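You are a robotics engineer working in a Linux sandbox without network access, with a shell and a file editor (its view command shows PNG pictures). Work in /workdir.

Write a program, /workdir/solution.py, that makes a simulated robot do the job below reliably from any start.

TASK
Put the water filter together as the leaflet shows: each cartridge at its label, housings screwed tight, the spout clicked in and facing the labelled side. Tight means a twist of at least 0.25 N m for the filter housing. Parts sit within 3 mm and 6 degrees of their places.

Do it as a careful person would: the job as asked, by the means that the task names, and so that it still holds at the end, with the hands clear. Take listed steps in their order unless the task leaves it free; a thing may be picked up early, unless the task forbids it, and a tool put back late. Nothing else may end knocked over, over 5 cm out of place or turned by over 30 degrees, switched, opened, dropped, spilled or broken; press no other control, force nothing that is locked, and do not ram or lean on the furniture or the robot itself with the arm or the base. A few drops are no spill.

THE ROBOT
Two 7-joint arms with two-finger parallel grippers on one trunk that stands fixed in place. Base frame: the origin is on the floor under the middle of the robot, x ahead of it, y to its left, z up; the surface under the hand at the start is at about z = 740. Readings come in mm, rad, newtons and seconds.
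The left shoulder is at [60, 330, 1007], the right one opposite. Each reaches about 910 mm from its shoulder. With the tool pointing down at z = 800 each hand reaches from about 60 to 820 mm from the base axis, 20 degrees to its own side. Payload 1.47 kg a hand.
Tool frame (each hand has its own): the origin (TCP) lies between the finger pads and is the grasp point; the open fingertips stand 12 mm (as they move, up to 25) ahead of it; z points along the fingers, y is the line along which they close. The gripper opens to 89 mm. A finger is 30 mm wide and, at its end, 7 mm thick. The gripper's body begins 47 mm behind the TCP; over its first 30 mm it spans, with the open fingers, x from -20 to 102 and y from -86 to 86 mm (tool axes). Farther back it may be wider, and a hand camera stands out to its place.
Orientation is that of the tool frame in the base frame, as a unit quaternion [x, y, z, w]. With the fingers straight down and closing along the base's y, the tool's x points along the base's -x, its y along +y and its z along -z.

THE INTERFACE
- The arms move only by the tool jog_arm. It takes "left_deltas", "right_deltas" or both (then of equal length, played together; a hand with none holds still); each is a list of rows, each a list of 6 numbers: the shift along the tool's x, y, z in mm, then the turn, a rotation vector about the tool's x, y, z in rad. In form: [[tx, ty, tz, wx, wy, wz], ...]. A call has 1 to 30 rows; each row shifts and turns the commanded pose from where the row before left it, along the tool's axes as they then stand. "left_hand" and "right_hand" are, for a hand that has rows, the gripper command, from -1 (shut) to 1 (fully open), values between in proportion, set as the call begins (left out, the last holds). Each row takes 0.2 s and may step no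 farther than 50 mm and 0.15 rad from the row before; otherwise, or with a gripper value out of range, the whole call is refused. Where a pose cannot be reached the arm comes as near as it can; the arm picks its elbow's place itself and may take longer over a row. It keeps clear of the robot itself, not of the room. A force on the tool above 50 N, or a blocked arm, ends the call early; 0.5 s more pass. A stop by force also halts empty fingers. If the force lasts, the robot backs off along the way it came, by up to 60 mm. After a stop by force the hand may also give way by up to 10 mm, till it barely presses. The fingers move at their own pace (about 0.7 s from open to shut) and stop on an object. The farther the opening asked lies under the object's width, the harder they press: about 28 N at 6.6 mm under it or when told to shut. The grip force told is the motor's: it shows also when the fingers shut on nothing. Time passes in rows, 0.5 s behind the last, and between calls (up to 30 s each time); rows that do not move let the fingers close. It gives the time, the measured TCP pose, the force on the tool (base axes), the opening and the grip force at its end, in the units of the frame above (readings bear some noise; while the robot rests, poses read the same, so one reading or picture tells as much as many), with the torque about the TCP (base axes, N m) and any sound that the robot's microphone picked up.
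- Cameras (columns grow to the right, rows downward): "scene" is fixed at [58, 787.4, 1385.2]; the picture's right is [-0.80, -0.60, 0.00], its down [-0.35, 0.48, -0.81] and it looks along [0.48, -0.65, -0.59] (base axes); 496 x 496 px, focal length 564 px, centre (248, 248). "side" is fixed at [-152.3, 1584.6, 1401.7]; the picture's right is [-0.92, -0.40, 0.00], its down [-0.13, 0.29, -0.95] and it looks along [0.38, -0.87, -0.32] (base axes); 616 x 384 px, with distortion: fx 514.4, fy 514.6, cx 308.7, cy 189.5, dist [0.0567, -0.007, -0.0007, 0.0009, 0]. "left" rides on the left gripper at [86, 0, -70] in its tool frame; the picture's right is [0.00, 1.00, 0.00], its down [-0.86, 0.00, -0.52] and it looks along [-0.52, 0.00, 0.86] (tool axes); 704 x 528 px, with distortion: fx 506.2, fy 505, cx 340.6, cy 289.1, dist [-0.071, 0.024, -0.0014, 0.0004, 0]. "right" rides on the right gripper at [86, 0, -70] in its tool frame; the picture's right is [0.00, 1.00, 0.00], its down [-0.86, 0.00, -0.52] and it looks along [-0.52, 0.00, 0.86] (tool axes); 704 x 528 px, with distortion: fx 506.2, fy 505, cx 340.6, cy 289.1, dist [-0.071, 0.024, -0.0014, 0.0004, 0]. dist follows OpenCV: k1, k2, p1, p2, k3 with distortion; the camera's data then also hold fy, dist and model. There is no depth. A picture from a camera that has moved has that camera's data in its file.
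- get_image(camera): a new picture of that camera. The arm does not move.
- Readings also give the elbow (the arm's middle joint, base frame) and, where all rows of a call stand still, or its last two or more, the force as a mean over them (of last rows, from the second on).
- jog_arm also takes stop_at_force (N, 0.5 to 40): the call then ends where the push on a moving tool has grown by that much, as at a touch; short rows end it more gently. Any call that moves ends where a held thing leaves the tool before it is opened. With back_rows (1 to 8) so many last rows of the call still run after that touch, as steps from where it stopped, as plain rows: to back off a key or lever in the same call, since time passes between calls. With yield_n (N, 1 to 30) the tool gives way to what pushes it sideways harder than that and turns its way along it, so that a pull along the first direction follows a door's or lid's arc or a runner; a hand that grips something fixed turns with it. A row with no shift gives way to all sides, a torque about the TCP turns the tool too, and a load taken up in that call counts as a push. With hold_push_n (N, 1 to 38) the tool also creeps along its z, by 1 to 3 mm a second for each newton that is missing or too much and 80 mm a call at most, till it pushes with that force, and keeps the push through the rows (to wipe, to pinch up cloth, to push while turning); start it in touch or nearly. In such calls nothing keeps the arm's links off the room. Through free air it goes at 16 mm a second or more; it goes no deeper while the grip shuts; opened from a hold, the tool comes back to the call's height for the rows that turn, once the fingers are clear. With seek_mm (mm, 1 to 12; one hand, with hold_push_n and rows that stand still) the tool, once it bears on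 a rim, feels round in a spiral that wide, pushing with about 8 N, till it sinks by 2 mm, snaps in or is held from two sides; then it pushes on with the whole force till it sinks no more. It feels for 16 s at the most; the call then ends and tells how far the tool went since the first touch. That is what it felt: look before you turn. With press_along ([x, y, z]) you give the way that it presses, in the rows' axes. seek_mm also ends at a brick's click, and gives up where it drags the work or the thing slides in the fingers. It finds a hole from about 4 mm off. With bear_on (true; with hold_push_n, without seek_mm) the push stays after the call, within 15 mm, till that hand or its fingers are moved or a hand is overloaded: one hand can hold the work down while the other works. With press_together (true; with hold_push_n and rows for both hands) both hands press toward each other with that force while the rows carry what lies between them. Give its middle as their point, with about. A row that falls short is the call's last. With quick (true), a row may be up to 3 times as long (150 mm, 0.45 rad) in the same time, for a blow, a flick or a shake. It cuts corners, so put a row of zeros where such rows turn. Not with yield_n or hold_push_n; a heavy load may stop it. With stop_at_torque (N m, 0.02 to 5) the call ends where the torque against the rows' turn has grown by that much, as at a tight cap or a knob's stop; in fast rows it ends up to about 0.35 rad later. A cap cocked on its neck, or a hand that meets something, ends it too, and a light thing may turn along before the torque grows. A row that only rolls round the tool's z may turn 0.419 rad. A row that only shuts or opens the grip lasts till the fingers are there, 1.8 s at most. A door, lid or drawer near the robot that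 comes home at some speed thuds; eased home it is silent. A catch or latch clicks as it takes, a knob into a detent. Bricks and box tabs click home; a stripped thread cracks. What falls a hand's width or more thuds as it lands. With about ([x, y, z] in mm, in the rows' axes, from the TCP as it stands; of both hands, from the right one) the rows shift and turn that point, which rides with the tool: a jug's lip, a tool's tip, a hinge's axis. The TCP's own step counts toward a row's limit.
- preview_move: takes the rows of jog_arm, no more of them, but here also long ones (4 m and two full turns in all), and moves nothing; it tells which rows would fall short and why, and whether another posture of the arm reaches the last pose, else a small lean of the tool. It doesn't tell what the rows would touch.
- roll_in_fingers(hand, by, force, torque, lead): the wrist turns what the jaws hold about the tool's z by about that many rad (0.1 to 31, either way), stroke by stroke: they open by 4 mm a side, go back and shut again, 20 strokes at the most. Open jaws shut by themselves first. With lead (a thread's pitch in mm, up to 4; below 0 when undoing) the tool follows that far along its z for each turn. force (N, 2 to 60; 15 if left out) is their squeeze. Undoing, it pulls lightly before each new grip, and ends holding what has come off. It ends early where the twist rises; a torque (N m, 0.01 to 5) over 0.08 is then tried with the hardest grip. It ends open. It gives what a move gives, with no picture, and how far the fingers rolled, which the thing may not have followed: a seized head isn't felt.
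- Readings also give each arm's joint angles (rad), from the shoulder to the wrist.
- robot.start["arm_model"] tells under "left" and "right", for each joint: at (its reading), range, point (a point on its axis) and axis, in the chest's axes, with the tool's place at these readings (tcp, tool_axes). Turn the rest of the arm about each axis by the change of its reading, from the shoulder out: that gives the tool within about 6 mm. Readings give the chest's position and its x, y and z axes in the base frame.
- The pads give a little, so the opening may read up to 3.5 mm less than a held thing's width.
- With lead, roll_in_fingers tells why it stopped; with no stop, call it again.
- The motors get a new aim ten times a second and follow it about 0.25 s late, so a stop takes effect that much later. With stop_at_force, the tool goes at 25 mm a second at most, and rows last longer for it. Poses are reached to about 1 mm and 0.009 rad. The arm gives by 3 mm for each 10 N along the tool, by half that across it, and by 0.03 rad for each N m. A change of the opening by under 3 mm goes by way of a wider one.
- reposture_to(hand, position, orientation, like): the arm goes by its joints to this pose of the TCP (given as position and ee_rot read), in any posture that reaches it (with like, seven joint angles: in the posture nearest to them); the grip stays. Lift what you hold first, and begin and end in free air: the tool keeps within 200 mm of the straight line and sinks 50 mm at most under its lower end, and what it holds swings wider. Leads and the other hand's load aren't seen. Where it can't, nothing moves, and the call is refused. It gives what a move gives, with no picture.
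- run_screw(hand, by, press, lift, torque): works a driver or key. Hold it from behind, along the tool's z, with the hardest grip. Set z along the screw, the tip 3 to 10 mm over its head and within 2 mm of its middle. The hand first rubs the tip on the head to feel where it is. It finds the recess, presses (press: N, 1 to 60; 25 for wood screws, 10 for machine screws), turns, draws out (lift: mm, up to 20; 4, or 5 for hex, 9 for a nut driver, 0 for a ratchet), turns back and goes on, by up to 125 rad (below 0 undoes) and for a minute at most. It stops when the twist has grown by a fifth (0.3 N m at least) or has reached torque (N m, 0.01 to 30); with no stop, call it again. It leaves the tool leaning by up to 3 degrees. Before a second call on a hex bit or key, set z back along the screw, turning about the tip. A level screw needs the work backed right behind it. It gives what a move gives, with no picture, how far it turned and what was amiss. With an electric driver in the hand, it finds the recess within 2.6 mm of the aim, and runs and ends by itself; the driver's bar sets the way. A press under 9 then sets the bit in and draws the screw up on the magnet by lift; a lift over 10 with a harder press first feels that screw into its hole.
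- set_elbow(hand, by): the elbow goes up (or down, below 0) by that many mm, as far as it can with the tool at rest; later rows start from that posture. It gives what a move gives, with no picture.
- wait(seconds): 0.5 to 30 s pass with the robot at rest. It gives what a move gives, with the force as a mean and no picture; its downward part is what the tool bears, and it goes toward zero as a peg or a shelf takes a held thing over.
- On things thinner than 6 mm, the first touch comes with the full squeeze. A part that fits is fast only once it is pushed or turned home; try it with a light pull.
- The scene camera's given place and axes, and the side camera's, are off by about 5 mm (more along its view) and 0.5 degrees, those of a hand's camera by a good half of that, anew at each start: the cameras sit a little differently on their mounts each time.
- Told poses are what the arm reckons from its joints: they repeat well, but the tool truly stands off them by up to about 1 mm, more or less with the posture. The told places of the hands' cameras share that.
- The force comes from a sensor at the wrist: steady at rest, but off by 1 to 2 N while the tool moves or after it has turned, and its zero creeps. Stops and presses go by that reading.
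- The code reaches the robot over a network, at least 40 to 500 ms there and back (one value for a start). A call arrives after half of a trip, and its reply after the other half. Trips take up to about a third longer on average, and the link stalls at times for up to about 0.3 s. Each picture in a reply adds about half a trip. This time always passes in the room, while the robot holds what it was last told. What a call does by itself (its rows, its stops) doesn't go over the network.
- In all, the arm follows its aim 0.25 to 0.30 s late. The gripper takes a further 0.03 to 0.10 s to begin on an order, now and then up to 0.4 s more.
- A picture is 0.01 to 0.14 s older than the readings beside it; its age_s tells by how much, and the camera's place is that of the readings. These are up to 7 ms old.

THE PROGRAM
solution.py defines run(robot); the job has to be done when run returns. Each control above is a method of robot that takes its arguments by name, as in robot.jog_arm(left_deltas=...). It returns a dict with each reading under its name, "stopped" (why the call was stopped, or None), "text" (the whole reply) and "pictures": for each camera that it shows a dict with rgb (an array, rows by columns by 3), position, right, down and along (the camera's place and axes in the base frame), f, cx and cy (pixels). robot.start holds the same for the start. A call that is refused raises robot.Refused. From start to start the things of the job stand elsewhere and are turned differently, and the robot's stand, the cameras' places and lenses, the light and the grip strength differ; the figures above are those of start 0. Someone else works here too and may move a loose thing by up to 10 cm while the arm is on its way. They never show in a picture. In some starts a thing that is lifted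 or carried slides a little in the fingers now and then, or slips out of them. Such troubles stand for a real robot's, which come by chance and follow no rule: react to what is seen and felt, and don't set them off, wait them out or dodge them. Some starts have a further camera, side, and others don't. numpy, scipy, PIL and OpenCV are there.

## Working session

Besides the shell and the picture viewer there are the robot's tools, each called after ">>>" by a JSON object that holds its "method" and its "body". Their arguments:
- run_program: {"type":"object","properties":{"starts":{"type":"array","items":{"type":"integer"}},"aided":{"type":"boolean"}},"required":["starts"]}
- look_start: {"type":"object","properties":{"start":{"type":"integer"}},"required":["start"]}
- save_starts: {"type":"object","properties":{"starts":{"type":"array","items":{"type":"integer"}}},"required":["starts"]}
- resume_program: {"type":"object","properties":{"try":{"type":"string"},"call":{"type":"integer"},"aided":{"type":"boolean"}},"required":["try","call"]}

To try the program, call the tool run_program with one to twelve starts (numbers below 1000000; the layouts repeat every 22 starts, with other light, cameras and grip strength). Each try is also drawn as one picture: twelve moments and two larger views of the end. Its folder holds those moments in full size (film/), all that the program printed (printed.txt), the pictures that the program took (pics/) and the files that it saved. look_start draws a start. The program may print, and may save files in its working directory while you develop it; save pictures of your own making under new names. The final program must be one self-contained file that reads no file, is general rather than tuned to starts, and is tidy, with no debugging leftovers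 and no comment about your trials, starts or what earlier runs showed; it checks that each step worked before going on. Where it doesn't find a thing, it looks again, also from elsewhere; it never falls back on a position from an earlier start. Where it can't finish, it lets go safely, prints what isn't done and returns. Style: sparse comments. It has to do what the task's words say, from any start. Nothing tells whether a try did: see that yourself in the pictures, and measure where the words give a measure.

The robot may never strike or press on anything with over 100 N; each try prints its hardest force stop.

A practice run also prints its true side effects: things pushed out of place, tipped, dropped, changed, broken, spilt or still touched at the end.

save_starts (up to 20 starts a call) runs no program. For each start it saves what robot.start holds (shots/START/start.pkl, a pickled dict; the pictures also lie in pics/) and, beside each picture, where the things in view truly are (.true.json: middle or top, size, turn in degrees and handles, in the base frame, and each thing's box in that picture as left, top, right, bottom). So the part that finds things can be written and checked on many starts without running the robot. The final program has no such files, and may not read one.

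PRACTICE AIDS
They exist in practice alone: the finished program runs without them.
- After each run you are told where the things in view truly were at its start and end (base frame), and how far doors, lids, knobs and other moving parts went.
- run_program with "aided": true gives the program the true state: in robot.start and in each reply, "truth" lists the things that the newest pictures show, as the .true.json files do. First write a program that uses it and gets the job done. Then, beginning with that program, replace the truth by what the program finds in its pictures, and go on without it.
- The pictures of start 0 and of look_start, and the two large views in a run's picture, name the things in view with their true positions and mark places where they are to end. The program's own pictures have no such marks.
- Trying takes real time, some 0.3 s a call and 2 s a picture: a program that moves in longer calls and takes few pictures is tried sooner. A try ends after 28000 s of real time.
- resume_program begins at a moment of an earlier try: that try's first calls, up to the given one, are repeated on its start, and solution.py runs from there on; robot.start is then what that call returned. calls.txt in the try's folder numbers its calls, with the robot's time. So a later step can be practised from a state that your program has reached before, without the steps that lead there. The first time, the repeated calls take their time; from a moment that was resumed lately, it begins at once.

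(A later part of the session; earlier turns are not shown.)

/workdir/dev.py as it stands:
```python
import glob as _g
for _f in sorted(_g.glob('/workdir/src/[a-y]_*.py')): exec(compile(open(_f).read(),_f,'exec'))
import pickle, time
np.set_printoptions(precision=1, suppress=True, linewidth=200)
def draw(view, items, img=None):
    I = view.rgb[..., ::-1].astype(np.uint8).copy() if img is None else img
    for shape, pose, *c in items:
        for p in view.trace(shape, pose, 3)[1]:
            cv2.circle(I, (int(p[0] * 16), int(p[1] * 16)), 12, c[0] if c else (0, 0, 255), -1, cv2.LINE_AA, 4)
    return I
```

>>> {"method": "run_program", "body": {"starts": [60,61,62,64,69,70,75,77], "aided": true}}

```text
start 60: the program ran to its end; ended at 974 s after 380 calls; force stops 0; side effects: none; picture: runs/022_start60/film.png
truly, at the start (base frame, mm): housing seal middle [718.0, 165.0, 758.0], turned -90.0 degrees; sediment cartridge middle [391.0, 326.0, 792.0], turned -144.0 degrees; cartridge bung middle [554.0, 355.0, 763.0], turned 145.0 degrees; housing seal middle [718.0, 65.0, 758.0], turned -90.0 degrees; carbon cartridge middle [495.0, 493.0, 800.0], turned 6.0 degrees; cartridge bung middle [691.0, 252.0, 763.0], turned -5.0 degrees; housing seal middle [718.0, -35.0, 758.0], turned -90.0 degrees; mineral cartridge middle [508.0, 280.0, 800.0], turned -90.0 degrees; cartridge bung middle [352.0, 131.0, 755.0], turned 57.0 degrees; filter housing middle [461.0, -230.0, 820.0], turned 116.0 degrees; filter housing middle [546.0, -355.0, 820.0], turned -44.0 degrees; filter housing middle [621.0, -183.0, 820.0], turned -123.0 degrees; filter spout middle [710.0, -248.0, 852.0], turned -160.0 degrees; filter base middle [593.0, 65.0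, 783.0], turned -90.0 degrees; prep board middle [613.0, 65.0, 757.0], turned -90.0 degrees
truly, at the end (base frame, mm): housing seal middle [593.0, 176.0, 783.0], turned -139.0 degrees; sediment cartridge middle [593.0, 175.0, 851.0], turned 172.0 degrees; cartridge bung middle [593.0, 90.0, 907.0], turned 123.0 degrees; housing seal middle [593.0, 90.0, 783.0], turned 162.0 degrees; carbon cartridge middle [593.0, 90.0, 851.0], turned -85.0 degrees; cartridge bung middle [593.0, 175.0, 907.0], turned -5.0 degrees; housing seal middle [594.0, 5.0, 783.0], turned -5.0 degrees; mineral cartridge middle [594.0, 5.0, 851.0], turned -167.0 degrees; cartridge bung middle [593.0, 6.0, 907.0], turned 27.0 degrees; filter housing middle [593.0, 90.0, 857.0], turned -133.0 degrees; filter housing middle [594.0, 5.0, 857.0], turned -54.0 degrees; filter housing middle [593.0, 175.0, 857.0], turned -126.0 degrees; filter spout middle [558.0, -60.0, 883.0], turned -90.0 degrees; filter base middle [593.0, 65.0, 783.0], turned -90.0 degrees; prep board middle [613.0, 65.0, 757.0], turned -90.0 degrees; leaflet middle [883.0, 65.0, 873.0], turned -90.0 degrees
The filter is assembled.
t 974 cpu 195 calls 380 wall 117

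start 61: the program ran to its end; ended at 998 s after 376 calls; force stops 0; side effects: none; picture: runs/022_start61/film.png
truly, at the start (base frame, mm): housing seal middle [718.0, 165.0, 758.0], turned -90.0 degrees; sediment cartridge middle [524.0, 402.0, 800.0], turned 54.0 degrees; cartridge bung middle [708.0, 251.0, 763.0], turned 22.0 degrees; housing seal middle [718.0, 65.0, 758.0], turned -90.0 degrees; carbon cartridge middle [385.0, 529.0, 760.0], turned 63.0 degrees; cartridge bung middle [389.0, 263.0, 755.0], turned -145.0 degrees; housing seal middle [718.0, -35.0, 758.0], turned -90.0 degrees; mineral cartridge middle [391.0, 349.0, 792.0], turned -180.0 degrees; cartridge bung middle [620.0, 369.0, 763.0], turned -144.0 degrees; filter housing middle [480.0, -112.0, 820.0], turned 136.0 degrees; filter housing middle [505.0, -250.0, 820.0], turned -117.0 degrees; filter housing middle [633.0, -156.0, 820.0], turned -95.0 degrees; filter spout middle [710.0, -248.0, 852.0], turned -160.0 degrees; filter base middle [593.0, 65.0, 783.0], turned -90.0 degrees; prep board middle [613.0, 65.0, 757.0], turned -90.0 degrees
truly, at the end (base frame, mm): housing seal middle [593.0, 175.0, 783.0], turned -169.0 degrees; sediment cartridge middle [594.0, 175.0, 851.0], turned 24.0 degrees; cartridge bung middle [593.0, 90.0, 907.0], turned 15.0 degrees; housing seal middle [593.0, 90.0, 783.0], turned 160.0 degrees; carbon cartridge middle [593.0, 90.0, 851.0], turned 91.0 degrees; cartridge bung middle [593.0, 5.0, 907.0], turned -145.0 degrees; housing seal middle [593.0, 5.0, 783.0], turned -166.0 degrees; mineral cartridge middle [593.0, 5.0, 851.0], turned 106.0 degrees; cartridge bung middle [594.0, 175.0, 907.0], turned -159.0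 degrees; filter housing middle [593.0, 175.0, 857.0], turned -127.0 degrees; filter housing middle [593.0, 90.0, 857.0], turned -143.0 degrees; filter housing middle [593.0, 5.0, 857.0], turned -74.0 degrees; filter spout middle [557.0, -60.0, 883.0], turned -90.0 degrees; filter base middle [593.0, 65.0, 783.0], turned -90.0 degrees; prep board middle [613.0, 65.0, 757.0], turned -90.0 degrees; leaflet middle [883.0, 65.0, 873.0], turned -90.0 degrees
The filter is assembled.
t 998 cpu 194 calls 376 wall 88

start 62: the program ran to its end; ended at 1020 s after 406 calls; force stops 0; side effects: none; picture: runs/022_start62/film.png
truly, at the start (base frame, mm): housing seal middle [718.0, 215.0, 758.0], turned -90.0 degrees; sediment cartridge middle [316.0, 441.0, 792.0], turned -20.0 degrees; cartridge bung middle [478.0, 265.0, 763.0], turned -149.0 degrees; housing seal middle [718.0, 115.0, 758.0], turned -90.0 degrees; carbon cartridge middle [509.0, 539.0, 800.0], turned -126.0 degrees; cartridge bung middle [499.0, 407.0, 763.0], turned -148.0 degrees; housing seal middle [718.0, 15.0, 758.0], turned -90.0 degrees; mineral cartridge middle [323.0, 270.0, 792.0], turned -160.0 degrees; cartridge bung middle [588.0, 431.0, 763.0], turned 127.0 degrees; filter housing middle [469.0, -23.0, 820.0], turned 17.0 degrees; filter housing middle [567.0, -198.0, 820.0], turned -127.0 degrees; filter housing middle [634.0, -88.0, 820.0], turned 12.0 degrees; filter spout middle [710.0, -198.0, 852.0], turned -160.0 degrees; filter base middle [593.0, 115.0, 783.0], turned -90.0 degrees; prep board middle [613.0, 115.0, 757.0], turned -90.0 degrees
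truly, at the end (base frame, mm): housing seal middle [594.0, 225.0, 783.0], turned 156.0 degrees; sediment cartridge middle [594.0, 225.0, 851.0], turned -65.0 degrees; cartridge bung middle [592.0, 56.0, 907.0], turned 153.0 degrees; housing seal middle [593.0, 140.0, 783.0], turned 177.0 degrees; carbon cartridge middle [593.0, 140.0, 851.0], turned 128.0 degrees; cartridge bung middle [593.0, 141.0, 907.0], turned -179.0 degrees; housing seal middle [592.0, 55.0, 783.0], turned -16.0 degrees; mineral cartridge middle [592.0, 56.0, 851.0], turned -175.0 degrees; cartridge bung middle [595.0, 225.0, 907.0], turned 97.0 degrees; filter housing middle [594.0, 225.0, 857.0], turned 69.0 degrees; filter housing middle [592.0, 55.0, 857.0], turned -41.0 degrees; filter housing middle [593.0, 140.0, 857.0], turned 59.0 degrees; filter spout middle [554.0, -9.0, 883.0], turned -91.0 degrees; filter base middle [592.0, 115.0, 783.0], turned -91.0 degrees; prep board middle [613.0, 115.0, 757.0], turned -90.0 degrees; leaflet middle [883.0, 115.0, 873.0], turned -90.0 degrees
seal at place 3: the seal at place 3 is not seen in place
The filter is assembled.
t 1020 cpu 233 calls 406 wall 87

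start 64: the program ran to its end; ended at 1431 s after 517 calls; force stops 0; side effects: none; picture: runs/022_start64/film.png
truly, at the start (base frame, mm): housing seal middle [718.0, 215.0, 758.0], turned -90.0 degrees; sediment cartridge middle [364.0, 414.0, 792.0], turned -129.0 degrees; cartridge bung middle [553.0, 527.0, 763.0], turned 155.0 degrees; housing seal middle [718.0, 115.0, 758.0], turned -90.0 degrees; carbon cartridge middle [443.0, 604.0, 792.0], turned 87.0 degrees; cartridge bung middle [571.0, 439.0, 763.0], turned -18.0 degrees; housing seal middle [718.0, 15.0, 758.0], turned -90.0 degrees; mineral cartridge middle [397.0, 322.0, 792.0], turned -73.0 degrees; cartridge bung middle [627.0, 649.0, 755.0], turned 13.0 degrees; filter housing middle [463.0, -82.0, 820.0], turned 156.0 degrees; filter housing middle [621.0, -213.0, 820.0], turned 37.0 degrees; filter housing middle [643.0, -115.0, 820.0], turned -90.0 degrees; filter spout middle [710.0, -198.0, 852.0], turned -160.0 degrees; filter base middle [593.0, 115.0, 783.0], turned -90.0 degrees
truly, at the end (base frame, mm): housing seal middle [594.0, 225.0, 783.0], turned -61.0 degrees; sediment cartridge middle [594.0, 225.0, 851.0], turned 144.0 degrees; cartridge bung middle [593.0, 140.0, 907.0], turned 125.0 degrees; housing seal middle [593.0, 140.0, 783.0], turned 175.0 degrees; carbon cartridge middle [593.0, 140.0, 851.0], turned -18.0 degrees; cartridge bung middle [594.0, 55.0, 907.0], turned -63.0 degrees; housing seal middle [593.0, 55.0, 783.0], turned -168.0 degrees; mineral cartridge middle [594.0, 55.0, 851.0], turned -148.0 degrees; cartridge bung middle [594.0, 226.0, 907.0], turned -32.0 degrees; filter housing middle [593.0, 140.0, 857.0],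 turned -139.0 degrees; filter housing middle [593.0, 55.0, 857.0], turned 47.0 degrees; filter housing middle [593.0, 225.0, 857.0], turned -157.0 degrees; filter spout middle [595.0, -100.0, 762.0], turned -113.0 degrees; sugar pot middle [405.0, 867.0, 766.0], turned -125.0 degrees; sugar pot lid middle [505.0, 867.0, 754.0], turned -90.0 degrees; milk pot middle [460.0, 950.0, 779.0], turned -125.0 degrees
seal at place 1: the seal at place 1 is not seen in place
spout: the right arm did not get where it was sent (stopped in row 9 (right hand): the held thing left the tool; the commanded pose is now the measured one)
spout: a spout is no longer where it was seen
spout: a spout is no longer where it was seen
spout: a spout is no longer where it was seen
Not done: spout
t 1431 cpu 334 calls 517 wall 83

start 69: the program ran to its end; ended at 1010 s after 374 calls; force stops 0; side effects: none; picture: runs/022_start69/film.png
truly, at the start (base frame, mm): housing seal middle [718.0, 265.0, 758.0], turned -90.0 degrees; sediment cartridge middle [352.0, 450.0, 792.0], turned -124.0 degrees; cartridge bung middle [528.0, 488.0, 763.0], turned -64.0 degrees; housing seal middle [718.0, 165.0, 758.0], turned -90.0 degrees; carbon cartridge middle [508.0, 592.0, 800.0], turned -74.0 degrees; cartridge bung middle [488.0, 255.0, 763.0], turned -35.0 degrees; housing seal middle [718.0, 65.0, 758.0], turned -90.0 degrees; mineral cartridge middle [539.0, 399.0, 800.0], turned -70.0 degrees; cartridge bung middle [709.0, 435.0, 763.0], turned 92.0 degrees; filter housing middle [499.0, -92.0, 820.0], turned 170.0 degrees; filter housing middle [611.0, -217.0, 820.0], turned 105.0 degrees; filter housing middle [690.0, -31.0, 820.0], turned 167.0 degrees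; filter spout middle [710.0, -148.0, 852.0], turned -160.0 degrees; filter base middle [593.0, 165.0, 783.0], turned -90.0 degrees; prep board middle [613.0, 165.0, 757.0], turned -90.0 degrees
truly, at the end (base frame, mm): housing seal middle [591.0, 275.0, 783.0], turned -6.0 degrees; sediment cartridge middle [592.0, 275.0, 851.0], turned -153.0 degrees; cartridge bung middle [593.0, 190.0, 907.0], turned -94.0 degrees; housing seal middle [592.0, 190.0, 783.0], turned 171.0 degrees; carbon cartridge middle [593.0, 190.0, 851.0], turned -179.0 degrees; cartridge bung middle [593.0, 105.0, 907.0], turned -125.0 degrees; housing seal middle [592.0, 105.0, 783.0], turned -57.0 degrees; mineral cartridge middle [593.0, 105.0, 851.0], turned -145.0 degrees; cartridge bung middle [593.0, 275.0, 907.0], turned 76.0 degrees; filter housing middle [593.0, 105.0, 857.0], turned 118.0 degrees; filter housing middle [592.0, 190.0, 857.0], turned 156.0 degrees; filter housing middle [592.0, 275.0, 857.0], turned 159.0 degrees; filter spout middle [557.0, 39.0, 883.0], turned -89.0 degrees; filter base middle [593.0, 165.0, 783.0], turned -90.0 degrees; prep board middle [613.0, 165.0, 757.0], turned -90.0 degrees; leaflet middle [883.0, 165.0, 873.0], turned -90.0 degrees
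The filter is assembled.
t 1010 cpu 213 calls 374 wall 80

start 70: the program ran to its end; ended at 1229 s after 505 calls; force stops 0; side effects: none; picture: runs/022_start70/film.png
truly, at the start (base frame, mm): housing seal middle [718.0, 215.0, 758.0], turned -90.0 degrees; sediment cartridge middle [581.0, 404.0, 800.0], turned 117.0 degrees; cartridge bung middle [511.0, 233.0, 763.0], turned -17.0 degrees; housing seal middle [718.0, 115.0, 758.0], turned -90.0 degrees; carbon cartridge middle [348.0, 483.0, 792.0], turned 13.0 degrees; cartridge bung middle [384.0, 423.0, 755.0], turned -100.0 degrees; housing seal middle [718.0, 15.0, 758.0], turned -90.0 degrees; mineral cartridge middle [349.0, 275.0, 792.0], turned 75.0 degrees; cartridge bung middle [545.0, 319.0, 763.0], turned 96.0 degrees; filter housing middle [467.0, -3.0, 820.0], turned 171.0 degrees; filter housing middle [554.0, -201.0, 820.0], turned -70.0 degrees; filter housing middle [616.0, -102.0, 820.0], turned -13.0 degrees; filter spout middle [710.0, -198.0, 852.0], turned -160.0 degrees; filter base middle [593.0, 115.0, 783.0], turned -90.0 degrees; prep board middle [613.0, 115.0, 757.0], turned -90.0 degrees
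truly, at the end (base frame, mm): housing seal middle [592.0, 225.0, 783.0], turned 161.0 degrees; sediment cartridge middle [592.0, 225.0, 851.0], turned 88.0 degrees; cartridge bung middle [592.0, 55.0, 907.0], turned -34.0 degrees; housing seal middle [592.0, 140.0, 783.0], turned 170.0 degrees; carbon cartridge middle [592.0, 141.0, 851.0], turned -90.0 degrees; housing seal middle [593.0, 55.0, 783.0], turned -14.0 degrees; mineral cartridge middle [593.0, 55.0, 851.0], turned 44.0 degrees; cartridge bung middle [592.0, 225.0, 907.0], turned 97.0 degrees; filter housing middle [592.0, 225.0, 857.0], turned -77.0 degrees; filter housing middle [592.0, 140.0, 857.0], turned -104.0 degrees; filter housing middle [592.0, 55.0, 857.0], turned 123.0 degrees; filter spout middle [556.0, -10.0, 883.0], turned -90.0 degrees; filter base middle [592.0, 115.0, 783.0], turned -90.0 degrees; prep board middle [613.0, 115.0, 757.0], turned -90.0 degrees; leaflet middle [883.0, 115.0, 873.0], turned -90.0 degrees
seal at place 3: the seal at place 3 is not seen in place
housing at place 2: the left arm did not get where it was sent (stopped in row 20 (left hand): the held thing left the tool; the commanded pose is now the measured one)
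The filter is assembled.
t 1229 cpu 364 calls 505 wall 102

start 75: the program ran to its end; ended at 1079 s after 357 calls; force stops 0; side effects: none; picture: runs/022_start75/film.png
truly, at the start (base frame, mm): housing seal middle [718.0, 165.0, 758.0], turned -90.0 degrees; sediment cartridge middle [546.0, 308.0, 800.0], turned -79.0 degrees; cartridge bung middle [454.0, 547.0, 755.0], turned 149.0 degrees; housing seal middle [718.0, 65.0, 758.0], turned -90.0 degrees; carbon cartridge middle [536.0, 429.0, 800.0], turned 16.0 degrees; cartridge bung middle [654.0, 373.0, 763.0], turned 30.0 degrees; housing seal middle [718.0, -35.0, 758.0], turned -90.0 degrees; mineral cartridge middle [409.0, 182.0, 792.0], turned 119.0 degrees; cartridge bung middle [648.0, 476.0, 763.0], turned 41.0 degrees; filter housing middle [474.0, -152.0, 820.0], turned -33.0 degrees; filter housing middle [555.0, -284.0, 820.0], turned -57.0 degrees; filter housing middle [605.0, -161.0, 820.0], turned -2.0 degrees; filter spout middle [710.0, -248.0, 852.0], turned -160.0 degrees; filter base middle [593.0, 65.0, 783.0], turned -90.0 degrees; prep board middle [613.0, 65.0, 757.0], turned -90.0 degrees
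truly, at the end (base frame, mm): housing seal middle [592.0, 176.0, 783.0], turned -9.0 degrees; sediment cartridge middle [593.0, 175.0, 851.0], turned -51.0 degrees; cartridge bung middle [593.0, 6.0, 907.0], turned 103.0 degrees; housing seal middle [593.0, 91.0, 783.0], turned 158.0 degrees; carbon cartridge middle [593.0, 90.0, 851.0], turned -73.0 degrees; cartridge bung middle [593.0, 91.0, 907.0], turned -1.0 degrees; housing seal middle [593.0, 6.0, 783.0], turned -22.0 degrees; mineral cartridge middle [593.0, 6.0, 851.0], turned -31.0 degrees; cartridge bung middle [593.0, 176.0, 907.0], turned 11.0 degrees; filter housing middle [593.0, 6.0, 857.0], turned 33.0 degrees; filter housing middle [593.0, 91.0, 857.0], turned -78.0 degrees; filter housing middle [592.0, 176.0, 857.0], turned -11.0 degrees; filter spout middle [557.0, -60.0, 883.0], turned -90.0 degrees; filter base middle [593.0, 66.0, 783.0], turned -90.0 degrees; prep board middle [613.0, 65.0, 757.0], turned -90.0 degrees; leaflet middle [883.0, 65.0, 873.0], turned -90.0 degrees
The filter is assembled.
t 1079 cpu 186 calls 357 wall 105

start 77: the program ran to its end; ended at 1002 s after 369 calls; force stops 0; side effects: none; picture: runs/022_start77/film.png
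truly, at the start (base frame, mm): housing seal middle [718.0, 65.0, 758.0], turned -90.0 degrees; sediment cartridge middle [531.0, 237.0, 800.0], turned 88.0 degrees; cartridge bung middle [676.0, 162.0, 763.0], turned 153.0 degrees; housing seal middle [718.0, -35.0, 758.0], turned -90.0 degrees; carbon cartridge middle [466.0, 385.0, 800.0], turned 173.0 degrees; cartridge bung middle [672.0, 273.0, 763.0], turned 119.0 degrees; housing seal middle [718.0, -135.0, 758.0], turned -90.0 degrees; mineral cartridge middle [497.0, 150.0, 800.0], turned 29.0 degrees; cartridge bung middle [594.0, 442.0, 755.0], turned -81.0 degrees; filter housing middle [489.0, -313.0, 820.0], turned -65.0 degrees; filter housing middle [593.0, -400.0, 820.0], turned 159.0 degrees; filter housing middle [611.0, -244.0, 820.0], turned -146.0 degrees; filter spout middle [710.0, -348.0, 852.0], turned -160.0 degrees; filter base middle [593.0, -35.0, 783.0], turned -90.0 degrees; prep board middle [613.0, -35.0, 757.0], turned -90.0 degrees; leaflet middle [883.0, -35.0, 873.0], turned -90.0 degrees
truly, at the end (base frame, mm): housing seal middle [592.0, -10.0, 783.0], turned -42.0 degrees; sediment cartridge middle [592.0, 75.0, 851.0], turned -1.0 degrees; cartridge bung middle [593.0, -95.0, 907.0], turned 153.0 degrees; housing seal middle [592.0, -95.0, 783.0], turned -173.0 degrees; carbon cartridge middle [592.0, -10.0, 851.0], turned 84.0 degrees; cartridge bung middle [592.0, -10.0, 907.0], turned 89.0 degrees; housing seal middle [592.0, 76.0, 783.0], turned -114.0 degrees; mineral cartridge middle [593.0, -95.0, 851.0], turned -136.0 degrees; cartridge bung middle [592.0, 75.0, 907.0], turned -126.0 degrees; filter housing middle [592.0, -10.0, 857.0], turned -15.0 degrees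; filter housing middle [592.0, 75.0, 857.0], turned 121.0 degrees; filter housing middle [593.0, -95.0, 857.0], turned 131.0 degrees; filter spout middle [556.0, -159.0, 883.0], turned -90.0 degrees; filter base middle [592.0, -35.0, 783.0], turned -90.0 degrees; prep board middle [613.0, -35.0, 757.0], turned -90.0 degrees; sugar pot middle [405.0, 717.0, 766.0], turned -125.0 degrees
The filter is assembled.
t 1002 cpu 188 calls 369 wall 200
```

```bash
cd /workdir; grep -n "perform spout" runs/022_start64/log.txt; awk '/perform spout/{f=1} f' runs/022_start64/log.txt | cut -c1-230 | head -80
```

```text
370:[374 1071s] perform spout
431:[422 1162s] perform spout
485:[461 1265s] perform spout
540:[501 1370s] perform spout
[374 1071s] perform spout
[374 1071s]  examine spout
[377 1081s]   . jog_arm r [592.6, -294.3, 1074.7] op 88.4 F [-1.5, -0.2, -0.4] M [ -5. -22.  -9.]   
[384 1092s]   fit#152 examine spou ok 49/50 mv [-3.2  0.2  1.1] tilt 1.6 yaw -247.0 err [ 1.8 -0.4  0.5] tilt 2 yaw -158.0
[384 1092s]   fit#153 examine spou ok 49/49 mv [-0.2 -0.   0.1] tilt 1.6 yaw -247.0 err [ 1.7 -0.3  0.5] tilt 2 yaw -158.0
[384 1092s]  pick spout right cost 1.6 take [ 705.4 -187.7  933.6] 113/-8 give [548.2 -10.9 965.5] 180/-6
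[387 1098s]   fit#154 sight_part spou ok 61/62 mv [-0.6  1.5 -0. ] tilt 1.7 yaw -247.6 err [0.7 1.2 0.4] tilt 2 yaw -158.0
[390 1102s]   fit#155 sight_part spou ok 62/60 mv [ 0.6  0.2 -0.2] tilt 1.8 yaw -247.8 err [1.  1.6 0.2] tilt 2 yaw -158.0
[393 1109s]   . jog_arm r [704.2, -186.4, 931.8] op 9.2 F [-0.1, -0.2, -0.2] M [ 2. -1. -1.]   
[393 1109s]  insert spout
[395 1114s]   . jog_arm r [580.7, -48.7, 1105.0] op 0.0 F [-0.8, 1.2, 0.7] M [-6. -7.  0.] stopped in row 9 (right hand): the held thing left the tool; heard: thud  
[395 1114s]   SETBACK the right arm did not get where it was sent (stopped in row 9 (right hand): the held thing left the tool; the commanded pose is now the measured one) ['insert:1529', 'travel:1303', 'cruise:870', 'move:865']
[395 1114s] free_hands 
[395 1114s]  set_down 
[396 1116s]   SETBACK the spout has slipped out of the fingers ['set_down:1495', 'travel:1302', 'check_grip:1453']
[397 1117s]  . jog_arm l [341.1, 451.5, 1090.9] op 85.7 F [3.1, 0.2, 0.0] M [ -4.  43. -13.]   
[399 1121s]  . jog_arm r [582.4, -50.6, 1154.3] op 11.9 F [0.2, 0.0, -0.2] M [3. 2. 1.]   
[400 1123s] survey 
[411 1141s]  end share 0.97
[411 1141s]  end share 0.97
[411 1141s]  end share 0.97
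[411 1141s]  end share 0.56
[411 1141s]  end share 0.29
[411 1141s]  end share 0.97
[411 1141s]  end share 0.97
[411 1141s]  end share 0.97
[411 1141s]  end share 0.48
[411 1141s]  end share 0.46
[411 1141s]  end share 0.39
[411 1141s]  end share 0.56
[411 1141s]  end share 0.49
[411 1141s]  end share 0.49
[411 1141s]  end share 0.5
[411 1141s]  end share 0.44
[411 1141s]  end share 0.53
[411 1141s]  end share 0.57
[411 1141s]  end share 0.5
[411 1141s]  end share 0.43
[422 1162s]  end share 0.44
[422 1162s]  end share 0.95
[422 1162s]  end share 0.95
[422 1162s]  end share 0.52
[422 1162s]  end share 0.52
[422 1162s]  end share 0.42
[422 1162s]  end share 0.95
[422 1162s]  end share 0.95
[422 1162s]  end share 0.52
[422 1162s]  end share 0.52
[422 1162s]  end share 0.47
[422 1162s]  end share 0.94
[422 1162s]  end share 0.94
[422 1162s]  end share 0.94
[422 1162s]  end share 0.52
[422 1162s]  end share 0.4
[422 1162s]  end share 0.94
[422 1162s]  end share 0.94
[422 1162s]  end share 0.94
[422 1162s]  end share 0.64
[422 1162s]  fit#156 survey base ok 49/47 mv [ 0.2 -0.4 -0.4] tilt 0.0 yaw -90.2 err [ 1.8 -1.4 -0.4] tilt 0 yaw -90.0
[422 1162s]  find spout 1/1 24s [550.8 705.4 842.9] err [-48.8 769.7  81.6] tilt 77 yaw -113.0;
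[422 1162s] cpu survey 39
[422 1162s] perform spout
[422 1162s]  examine spout
[432 1210s]   fit#158 examine spou NO 8/11 mv [-0.5  3.6 -0.5] tilt 1.8 yaw -99.7 err [-50.8 775.2  81.6] tilt 77 yaw -113.0
[432 1210s]   fit#159 examine spou NO 9/10 mv [ 0.6  7.4 -0.1] tilt 1.8 yaw -98.4 err [-49.9 776.3  81.1] tilt 77 yaw -113.0
[432 1210s]   SETBACK a spout is no longer where it was seen ['examine:1444']
[432 1210s] free_hands 
[433 1213s]  . jog_arm l [451.0, 718.1, 1016.0] op 88.4 F [4.9, 0.2, -0.4] M [-6. 70. -7.]   
[435 1216s]  . jog_arm r [339.9, -288.8, 1089.3] op 88.7 F [-0.6, -0.2, 0.2] M [  0. -11.  -6.]   
[436 1219s] survey 
[441 1232s]  . reposture_to l [399.4, 187.5, 1091.8] op 88.4 F [4.7, 0.5, -0.9] M [-10.  71.  -7.]   
[442 1234s]  . reposture_to l [398.9, 187.3, 1091.9] op 88.4 F [4.4, 0.4, -0.3] M [-7. 64. -8.]   
[450 1244s]  end share 0.97
[450 1244s]  end share 0.97
[450 1244s]  end share 0.97
[450 1244s]  end share 0.56
[450 1244s]  end share 0.29
[450 1244s]  end share 0.97
[450 1244s]  end share 0.97
[450 1244s]  end share 0.97
```

View /workdir/runs/022_start64/film.png

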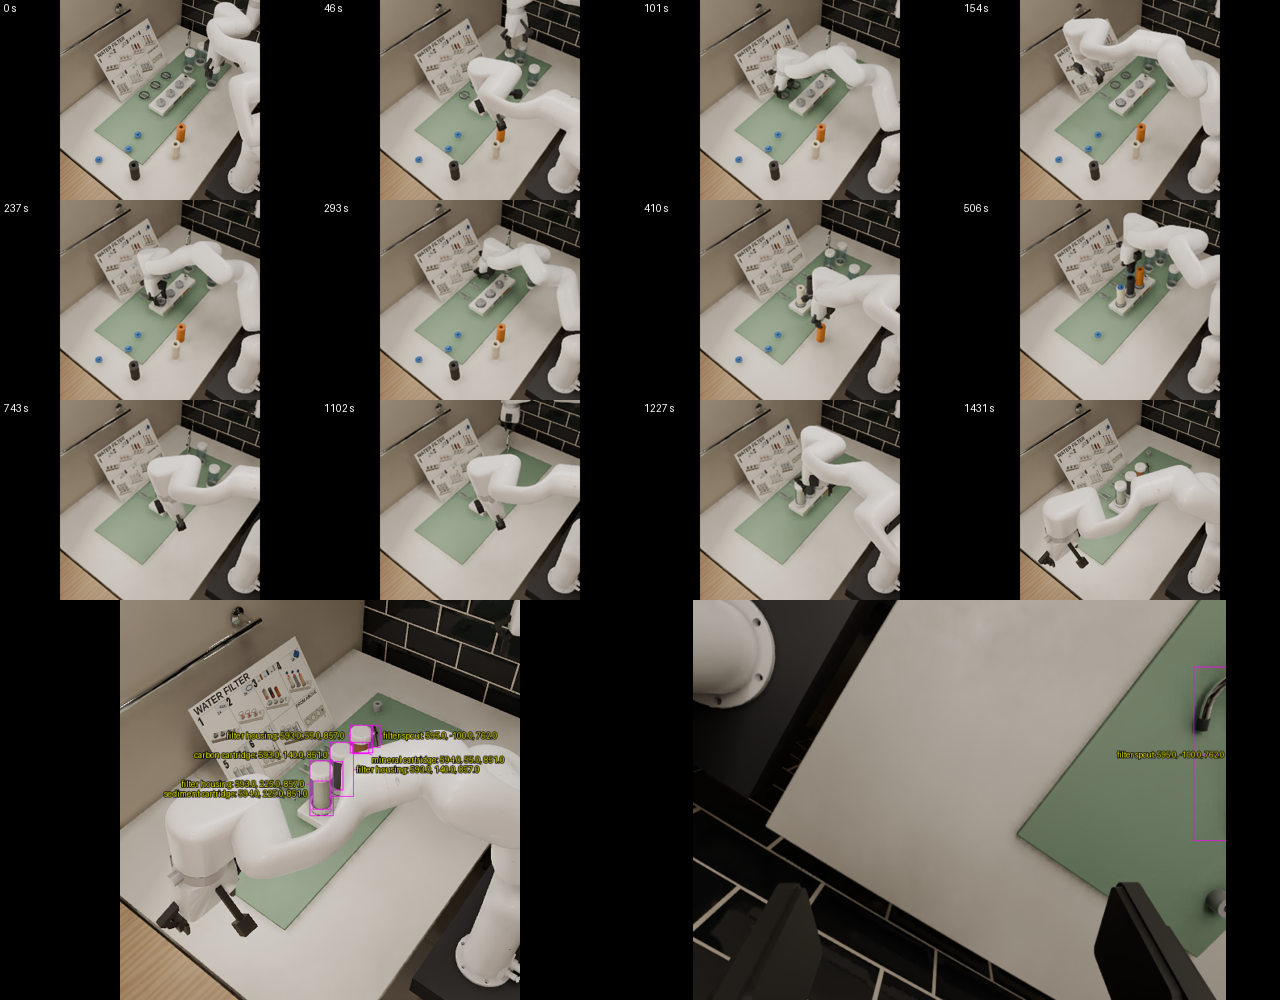

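```bash
cd /workdir && ls runs/022_start64/pics | grep png | tail -45 | tr '\n' ' '; cat montage.py | head -20; cat rec.py | head -50
```

```text
421_right.png 425_right.png 428_right.png 431_right.png 434_right.png 438_right.png 451_left.png 453_left.png 455_left.png 457_left.png 459_left.png 462_right.png 464_right.png 466_right.png 468_right.png 471_right.png 475_left.png 478_left.png 481_left.png 490_left.png 494_left.png 496_left.png 498_left.png 500_left.png 503_right.png 505_right.png 507_right.png 509_right.png 511_right.png 516_left.png 519_left.png 524_left.png 532_left.png 534_left.png 536_left.png 538_left.png 541_left.png 544_right.png 546_right.png 548_right.png 551_right.png 553_right.png 557_left.png 560_left.png 565_left.png import sys,cv2,numpy as np
def montage(files,out,cols,scale=1.0,labels=None):
    ims=[cv2.imread(f) if isinstance(f,str) else f for f in files]
    ims=[cv2.resize(i,None,fx=scale,fy=scale,interpolation=cv2.INTER_AREA if scale<1 else cv2.INTER_CUBIC) for i in ims]
    h=max(i.shape[0] for i in ims);w=max(i.shape[1] for i in ims)
    rows=(len(ims)+cols-1)//cols
    M=np.zeros((rows*h,cols*w,3),np.uint8)
    for k,i in enumerate(ims):
        if labels: cv2.putText(i,str(labels[k]),(5,20),0,0.7,(0,255,255),2)
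        M[k//cols*h:k//cols*h+i.shape[0],k%cols*w:k%cols*w+i.shape[1]]=i
    cv2.imwrite(out,M)
if __name__=='__main__':
    montage(sys.argv[4:],sys.argv[1],int(sys.argv[2]),float(sys.argv[3]))
import dev,cv2,montage
from dev import *
KINDS={k.name:k for k in (SEALS,SEDIMENT,CARBON,MINERAL,BUNGS,HOUSINGS,SPOUTS,BASES)}
def recs(d): return pickle.load(open(f'runs/{d}/recs.pkl','rb'))
def picfile(d,n):
    import glob
    calls=[int(l.split()[0]) for l in open(f'runs/{d}/calls.txt') if 'get_image' in l]
    files=sorted((f for f in glob.glob(f'runs/{d}/pics/*.png') if '/000_' not in f),key=lambda f:int(f.split('/')[-1].split('_')[0]))
    if len(files)<len(calls):
        last=int(open(f'runs/{d}/printed.txt').read().split('calls')[-1].split()[0]); n+=len(open(f'runs/{d}/calls.txt').readlines())-last; calls=calls[-len(files):]
    return files[calls.index(n)]
def mkview(d,r):
    p=dict(r['pic']); p['rgb']=cv2.imread(picfile(d,p['n']))[...,::-1]
    return View(p,r['pose'],r['tool'],r['opening'],r['white'])
def load(d,i,R=None):
    r=dict((R or recs(d))[i]); r['views']=[mkview(d,v) for v in r['views']]; r['shape']=Shape(*r['shape'])
    if d.startswith('011') and r['kind']=='base': s=r['shape']; r['shape']=Shape(BASE.drums,(),BASE.rims,s.tubes,BASE.slab)
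    r['others']=[Thing(Shape(*s),p) for s,p in r['others']]; r['thing']=Thing(r['shape'],r['before'],KINDS[r['kind']]); return r
def refit(r,play=None,pose=None):
    t=r['thing']; return dev.fit(t.shape,t.pose if pose is None else pose,r['views'],r['play'] if play is None else play,t.middle if r['focus'] is None else r['focus'],r['others'],r['focus'])
def crop(v,I,r,size=260):
    c=v.project(r['focus'] if r['focus'] is not None else apply(r['after'],r['thing'].kind.middle*Z)).astype(int)
    x,y=np.clip(c[0]-size//2,0,704-size),np.clip(c[1]-size//2,0,528-size); return I[y:y+size,x:x+size]
def show(items,cols=3,scale=0.7,size=None,over=True):
    ims=[]
    for d,i in items:
        r=load(d,i); v=r['views'][-1]; I=draw(v,[(r['shape'],r['after'])] if over else [])
        ims.append(crop(v,I,r,size) if size else I)
    montage.montage(ims,'tmp/m.png',cols,scale,[str(i) for _,i in items])
if __name__=='__main__':
    import sys; show([(sys.argv[1],int(i)) for i in sys.argv[2:]])
def zoom(d,i,size=250,k=3,at=None,R=None,shape=None,pose=None,gain=1.0):
    r=load(d,i,R); v=r['views'][0]; pose=r['after'] if pose is None else pose
    c=v.project(apply(pose,at) if at is not None else r['focus']+20*Z if r['focus'] is not None else apply(pose,r['thing'].kind.middle*Z)).astype(int)
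    x,y=np.clip(c[0]-size//2,0,704-size),np.clip(c[1]-size//2,0,528-size)
    I=(v.rgb[y:y+size,x:x+size,::-1]*gain).clip(0,255).astype(np.uint8)
    I=cv2.resize(I,None,fx=k,fy=k,interpolation=cv2.INTER_CUBIC)
    for p in v.trace(shape or r['shape'],pose,2,r['others'])[1]:
        if v.open[v.index(p)]: q=(p-(x,y)+0.5)*k-0.5; cv2.circle(I,(int(q[0]*16),int(q[1]*16)),16,(0,0,255),-1,cv2.LINE_AA,4)
    cv2.putText(I,str(i),(5,20),0,0.7,(0,255,255),2)
    return I
```

```bash
cd /workdir && P=runs/022_start64/pics; ./py montage.py tmp/m.png 3 0.7 $P/462_right.png $P/464_right.png $P/466_right.png $P/468_right.png $P/471_right.png $P/453_left.png
```

```text
(no output)
```

View /workdir/tmp/m.png

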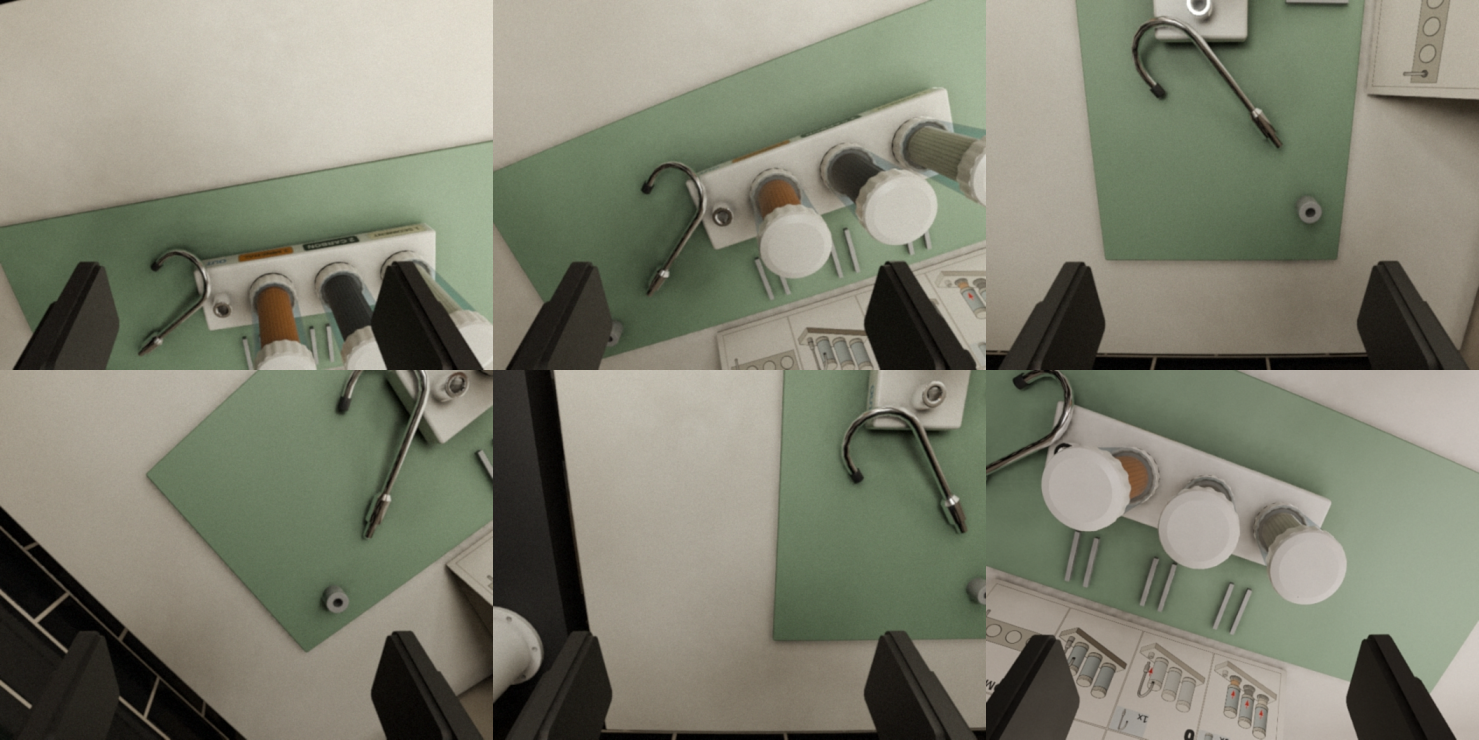

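```bash
cd /workdir && grep -H -B1 "left the tool;" runs/*/log.txt | grep "jog_arm" | grep "left the tool" | cut -c1-110; echo; grep -H "SETBACK" runs/0{19,20,22}*/log.txt | grep -v "slipped out" | cut -c1-150
```

```text
runs/013_start20/log.txt:[188 279s] . jog_arm l [718.0, 114.9, 781.1] op 54.0 F [0.2, 0.0, -0.5] M [0. 3. 1.] 
runs/014_start3/log.txt-[137 314s]   . jog_arm r [352.4, 1.7, 983.2] op 0.0 F [0.9, -0.8, -3.0] M [13. 10.  2.
runs/019_start28/log.txt-[318 800s]   . jog_arm r [603.7, -85.5, 1073.6] op 0.0 F [0.5, -0.4, -2.1] M [9. 7. 1
runs/019_start41/log.txt:[107 237s]   . jog_arm l [376.5, 274.8, 918.6] op 0.0 F [0.2, 0.2, -0.3] M [-3.  5. -
runs/019_start41/log.txt:[219 480s]   . jog_arm r [494.6, 178.8, 890.4] op 0.0 F [0.1, 0.0, -0.1] M [ 1.  1. -
runs/019_start41/log.txt:[280 614s]   . jog_arm l [629.9, 268.9, 929.2] op 0.0 F [0.4, 0.7, -0.9] M [-8.  8. -
runs/019_start41/log.txt:[457 980s]   . jog_arm l [507.1, 95.1, 1029.8] op 0.0 F [0.1, 0.9, 0.3] M [-10.   1. 
runs/020_start52/log.txt:[620 1340s]   . jog_arm r [513.2, -334.0, 919.7] op 0.0 F [0.0, 0.1, 0.1] M [-1. -1. 
runs/022_start64/log.txt:[395 1114s]   . jog_arm r [580.7, -48.7, 1105.0] op 0.0 F [-0.8, 1.2, 0.7] M [-6. -7.
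runs/022_start70/log.txt:[322 684s]   . jog_arm l [599.9, 72.0, 1077.6] op 0.0 F [-1.3, 0.4, 2.0] M [ -4. -15.

runs/019_start28/log.txt:[318 800s]   SETBACK the right arm did not get where it was sent (stopped in row 15 (right hand): the held thing left the too
runs/019_start28/log.txt:[319 802s]   SETBACK the housing is not properly in the fingers ['set_down:1475', 'travel:1284', 'check_grip:1435']
runs/019_start41/log.txt:[107 237s]   SETBACK the left arm did not get where it was sent (stopped in row 11 (left hand): the held thing left the tool;
runs/019_start41/log.txt:[108 239s]   SETBACK the sediment cartridge is not properly in the fingers ['set_down:1475', 'travel:1284', 'check_grip:1435'
runs/019_start41/log.txt:[219 480s]   SETBACK the right arm did not get where it was sent (stopped in row 6 (right hand): the held thing left the tool
runs/019_start41/log.txt:[220 482s]   SETBACK the mineral cartridge is not properly in the fingers ['set_down:1475', 'travel:1284', 'check_grip:1435']
runs/019_start41/log.txt:[280 614s]   SETBACK the left arm did not get where it was sent (stopped in row 8 (left hand): the held thing left the tool; 
runs/019_start41/log.txt:[281 616s]   SETBACK the bung is not properly in the fingers ['set_down:1475', 'travel:1284', 'check_grip:1435']
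runs/019_start41/log.txt:[457 980s]   SETBACK the left arm did not get where it was sent (stopped in row 9 (left hand): the held thing left the tool; 
runs/019_start41/log.txt:[458 982s]   SETBACK the housing is not properly in the fingers ['set_down:1475', 'travel:1284', 'check_grip:1435']
runs/020_start49/log.txt:[38 94s]   SETBACK the seal is not properly in the fingers ['pick:1455', 'check_grip:1435']
runs/020_start49/log.txt:[75 171s]   SETBACK the seal is not properly in the fingers ['pick:1455', 'check_grip:1435']
runs/020_start49/log.txt:[112 249s]   SETBACK the seal is not properly in the fingers ['pick:1455', 'check_grip:1435']
runs/020_start52/log.txt:[370 653s]  SETBACK no sediment cartridge is in reach ['perform:1578', 'bring:1555']
runs/020_start52/log.txt:[620 1340s]   SETBACK the right arm did not get where it was sent (stopped in row 5 (right hand): the held thing left the too
runs/020_start52/log.txt:[621 1342s]   SETBACK the housing is not properly in the fingers ['set_down:1475', 'travel:1284', 'check_grip:1435']
runs/020_start59/log.txt:[69 151s]  SETBACK the seal at place 2 is not seen in place ['perform:1582']
runs/020_start59/log.txt:[122 254s]   SETBACK a seal is no longer where it was seen ['pick:1442', 'sight_part:1394']
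runs/020_start59/log.txt:[158 321s]   SETBACK the seal is not properly in the fingers ['insert:1509', 'travel:1284', 'check_grip:1435']
runs/020_start59/log.txt:[352 702s]   SETBACK the housing is not properly in the fingers ['set_down:1475', 'travel:1286', 'check_grip:1435']
runs/022_start62/log.txt:[93 181s]  SETBACK the seal at place 3 is not seen in place ['perform:1602']
runs/022_start64/log.txt:[49 126s]  SETBACK the seal at place 1 is not seen in place ['perform:1602']
runs/022_start64/log.txt:[395 1114s]   SETBACK the right arm did not get where it was sent (stopped in row 9 (right hand): the held thing left the too
runs/022_start64/log.txt:[432 1210s]   SETBACK a spout is no longer where it was seen ['examine:1444']
runs/022_start64/log.txt:[473 1317s]   SETBACK a spout is no longer where it was seen ['examine:1444']
runs/022_start64/log.txt:[513 1422s]   SETBACK a spout is no longer where it was seen ['examine:1444']
runs/022_start70/log.txt:[90 175s]  SETBACK the seal at place 3 is not seen in place ['perform:1602']
runs/022_start70/log.txt:[322 684s]   SETBACK the left arm did not get where it was sent (stopped in row 20 (left hand): the held thing left the tool;
```

```bash
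cd /workdir && cat e9.py e11.py setup.py cover.py dev.py sv.py survtest.py
```

```text
def preset(robot, by, upto):
    job = Job(robot); sc = job.scene
    sc.base = Thing(BASE, shift((593, by, 748)) @ turn(-np.pi / 2 * Z), BASES)
    sc.board = Thing(BOARD, shift((613, by, 740)) @ turn(-np.pi / 2 * Z))
    for st in job.steps[:upto]:
        job.record(st, st.kind.seat - 9 * (st.kind is HOUSINGS)); job.todo.pop(0)
    job.labels = [SEDIMENT, CARBON, MINERAL]
    return job


def _run(robot):
    job = preset(robot, 15, 12)
    job.work()
    job.free_hands()
    print(job.todo)
from dry import *
def setup(n,upto):
    r=Fake(n%22); job=Job(r); r.arms={a.name:a for a in job.arms}; r.notes=set(); sc=job.scene
    T=[t for k in (n%22,n%22+22) if k<40 for t in things(k)]
    by=[t for t in T if t['name']=='filter base'][0]['centre'][1]
    sc.base=Thing(BASE,shift((593,by,748))@turn(-np.pi/2*Z),BASES); sc.board=Thing(BOARD,shift((613,by,740))@turn(-np.pi/2*Z))
    for t in truth_things(T):
        if all(norm(t.middle-o.middle)>10 for o in sc.loose): sc.loose.append(t)
    for st in job.steps[:upto]:
        c=[t for t in sc.parts(st.kind) if t.upright] or sc.parts(st.kind)
        sc.loose.remove(c[0]); job.record(st,st.kind.seat)
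    for a in job.arms: a.unwind(); a.cruise(job.planner.parking(a))
    return r,job,sc
def blind(job):
    sc=job.scene
    Arm.look=lambda s:None; Arm.calibrate=lambda s,v:v; sc.refit=job.sight_part=lambda *a,**k:True
    job.sight_load=lambda v:None; job.in_place=lambda step,*a,**k:job.record(step,step.kind.seat) or True; job.check_grip=lambda:None
    def tell(part):
        for b in (90,180,270): job.view_of(part.middle,part.yaw+b*DEG)
        part.examined=True
    job.examine=tell; job.click=lambda f:True
def verbose(r):
    oj=r.jog_arm; import traceback
    def jog(**k):
        Q=[]; op=r.put; r.put=lambda h,q:(Q.append(q),op(h,q))
        out=oj(**k); r.put=op; h='left' if 'left_deltas' in k else 'right'
        if len(Q)>6: print(h[0],'>'.join(f.name for f in traceback.extract_stack()[-6:-2]),ang(r.arms[h].chain(Q[-1])[0]),out[h+'_position'].round(),'q',Q[-1].round(1),'minq6',np.min(Q,0)[5].round(2))
        return out
    r.jog_arm=jog
"""coverage of recovery plans: one part dropped at random"""
from setup import *
kind={'c':SEDIMENT,'b':BUNGS,'h':HOUSINGS,'s':SPOUTS,'r':SEALS}[sys.argv[1]]
for n in range(int(sys.argv[2]),int(sys.argv[3])):
    rng=np.random.default_rng(n); lay=int(rng.integers(22))
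    upto={SEDIMENT:3,BUNGS:8,HOUSINGS:11,SPOUTS:12,SEALS:2}[kind]
    r,job,sc=setup(lay,upto); blind(job); part=sc.parts(kind)[0]; by=sc.base.foot[1]
    while True:
        p=np.array([rng.uniform(300,760),by+rng.uniform(-400,400),0.]); p[2]=sc.floor(p[None])[0]
        pose=shift(p)@turn(rng.uniform(0,6.3)*Z)@kind.rests[rng.integers(1,len(kind.rests))]
        sk=apply(pose,kind.shape.skin)
        if sc.on_table(replace(part,pose=pose)) and min(o.distance(sk).min() for o in sc.others(part))>2: break
    part.pose=pose; out=[]; op=job.pick; gap=min(o.distance(sk).min() for o in sc.others(part))
    def pick(plan):
        out.append(f"{plan.part.kind.name[:3]}{'' if plan.part.upright else '~'}:{plan.arm.name[0]}{plan.cost:.0f}({ang(plan.take)}>{ang(plan.give)})"); op(plan)
    job.pick=pick; t0=time.time(); head=f'{n} L{lay} at {p[0]:.0f},{p[1]-by:.0f} yaw {part.yaw/DEG:.0f} r{len(part.rests)-1} gap {gap:.0f}'; r.notes=set()
    try: job.bring(job.steps[upto])
    except Setback as e: out.append('FAIL '+str(e))
    print(head,*out,*r.notes,f'{time.time()-t0:.0f}s',flush=True)
import glob as _g
for _f in sorted(_g.glob('/workdir/src/[a-y]_*.py')): exec(compile(open(_f).read(),_f,'exec'))
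import pickle, time
np.set_printoptions(precision=1, suppress=True, linewidth=200)
def draw(view, items, img=None):
    I = view.rgb[..., ::-1].astype(np.uint8).copy() if img is None else img
    for shape, pose, *c in items:
        for p in view.trace(shape, pose, 3)[1]:
            cv2.circle(I, (int(p[0] * 16), int(p[1] * 16)), 12, c[0] if c else (0, 0, 255), -1, cv2.LINE_AA, 4)
    return I
from rec import *
def surveys(d):
    R=recs(d); out=[]
    for i,r in enumerate(R):
        if 'survey' in r:
            sc=Scene(); sc.base=Thing(Shape(*r['shape']),r['base'],BASES); sc.board=Thing(BOARD,r['board'])
            out.append((i,sc,r['survey']))
    return out
def truths(views): return list({(t['name'],tuple(np.round(np.array(t['centre'])/8))):t for v in views for t in (v.picture['truth'] or [])}.values())
"""re-run the first survey of runs offline"""
from caltest import *
import types,resource
from findtest import err
for d in sys.argv[1:]:
    i,sc,S=surveys(d)[0]; views=[]
    for k in range(2):
        a=types.SimpleNamespace(mount=MOUNT,opening=88.8); views+=Arm.calibrate(a,[mkview(d,r) for r in S[5*k:5*k+5]])
    T=truths(views); row=[]; t0=time.process_time()
    for kind,n in ((BUNGS,3),(HOUSINGS,3),(MINERAL,1),(CARBON,1),(SEALS,3),(SEDIMENT,1),(SPOUTS,1)):
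        t1=time.process_time(); f=sc.find(kind,views,n); sc.loose+=f
        row.append(f"{kind.name[:3]} {len(f)} {max([norm(err(p,T)) for p in f]+[0]):.0f}mm {time.process_time()-t1:.0f}s;")
    print(d,*row,[k.name[:3] for k in sc.read_labels(views)],'rss',resource.getrusage(0).ru_maxrss//1024,flush=True)
```

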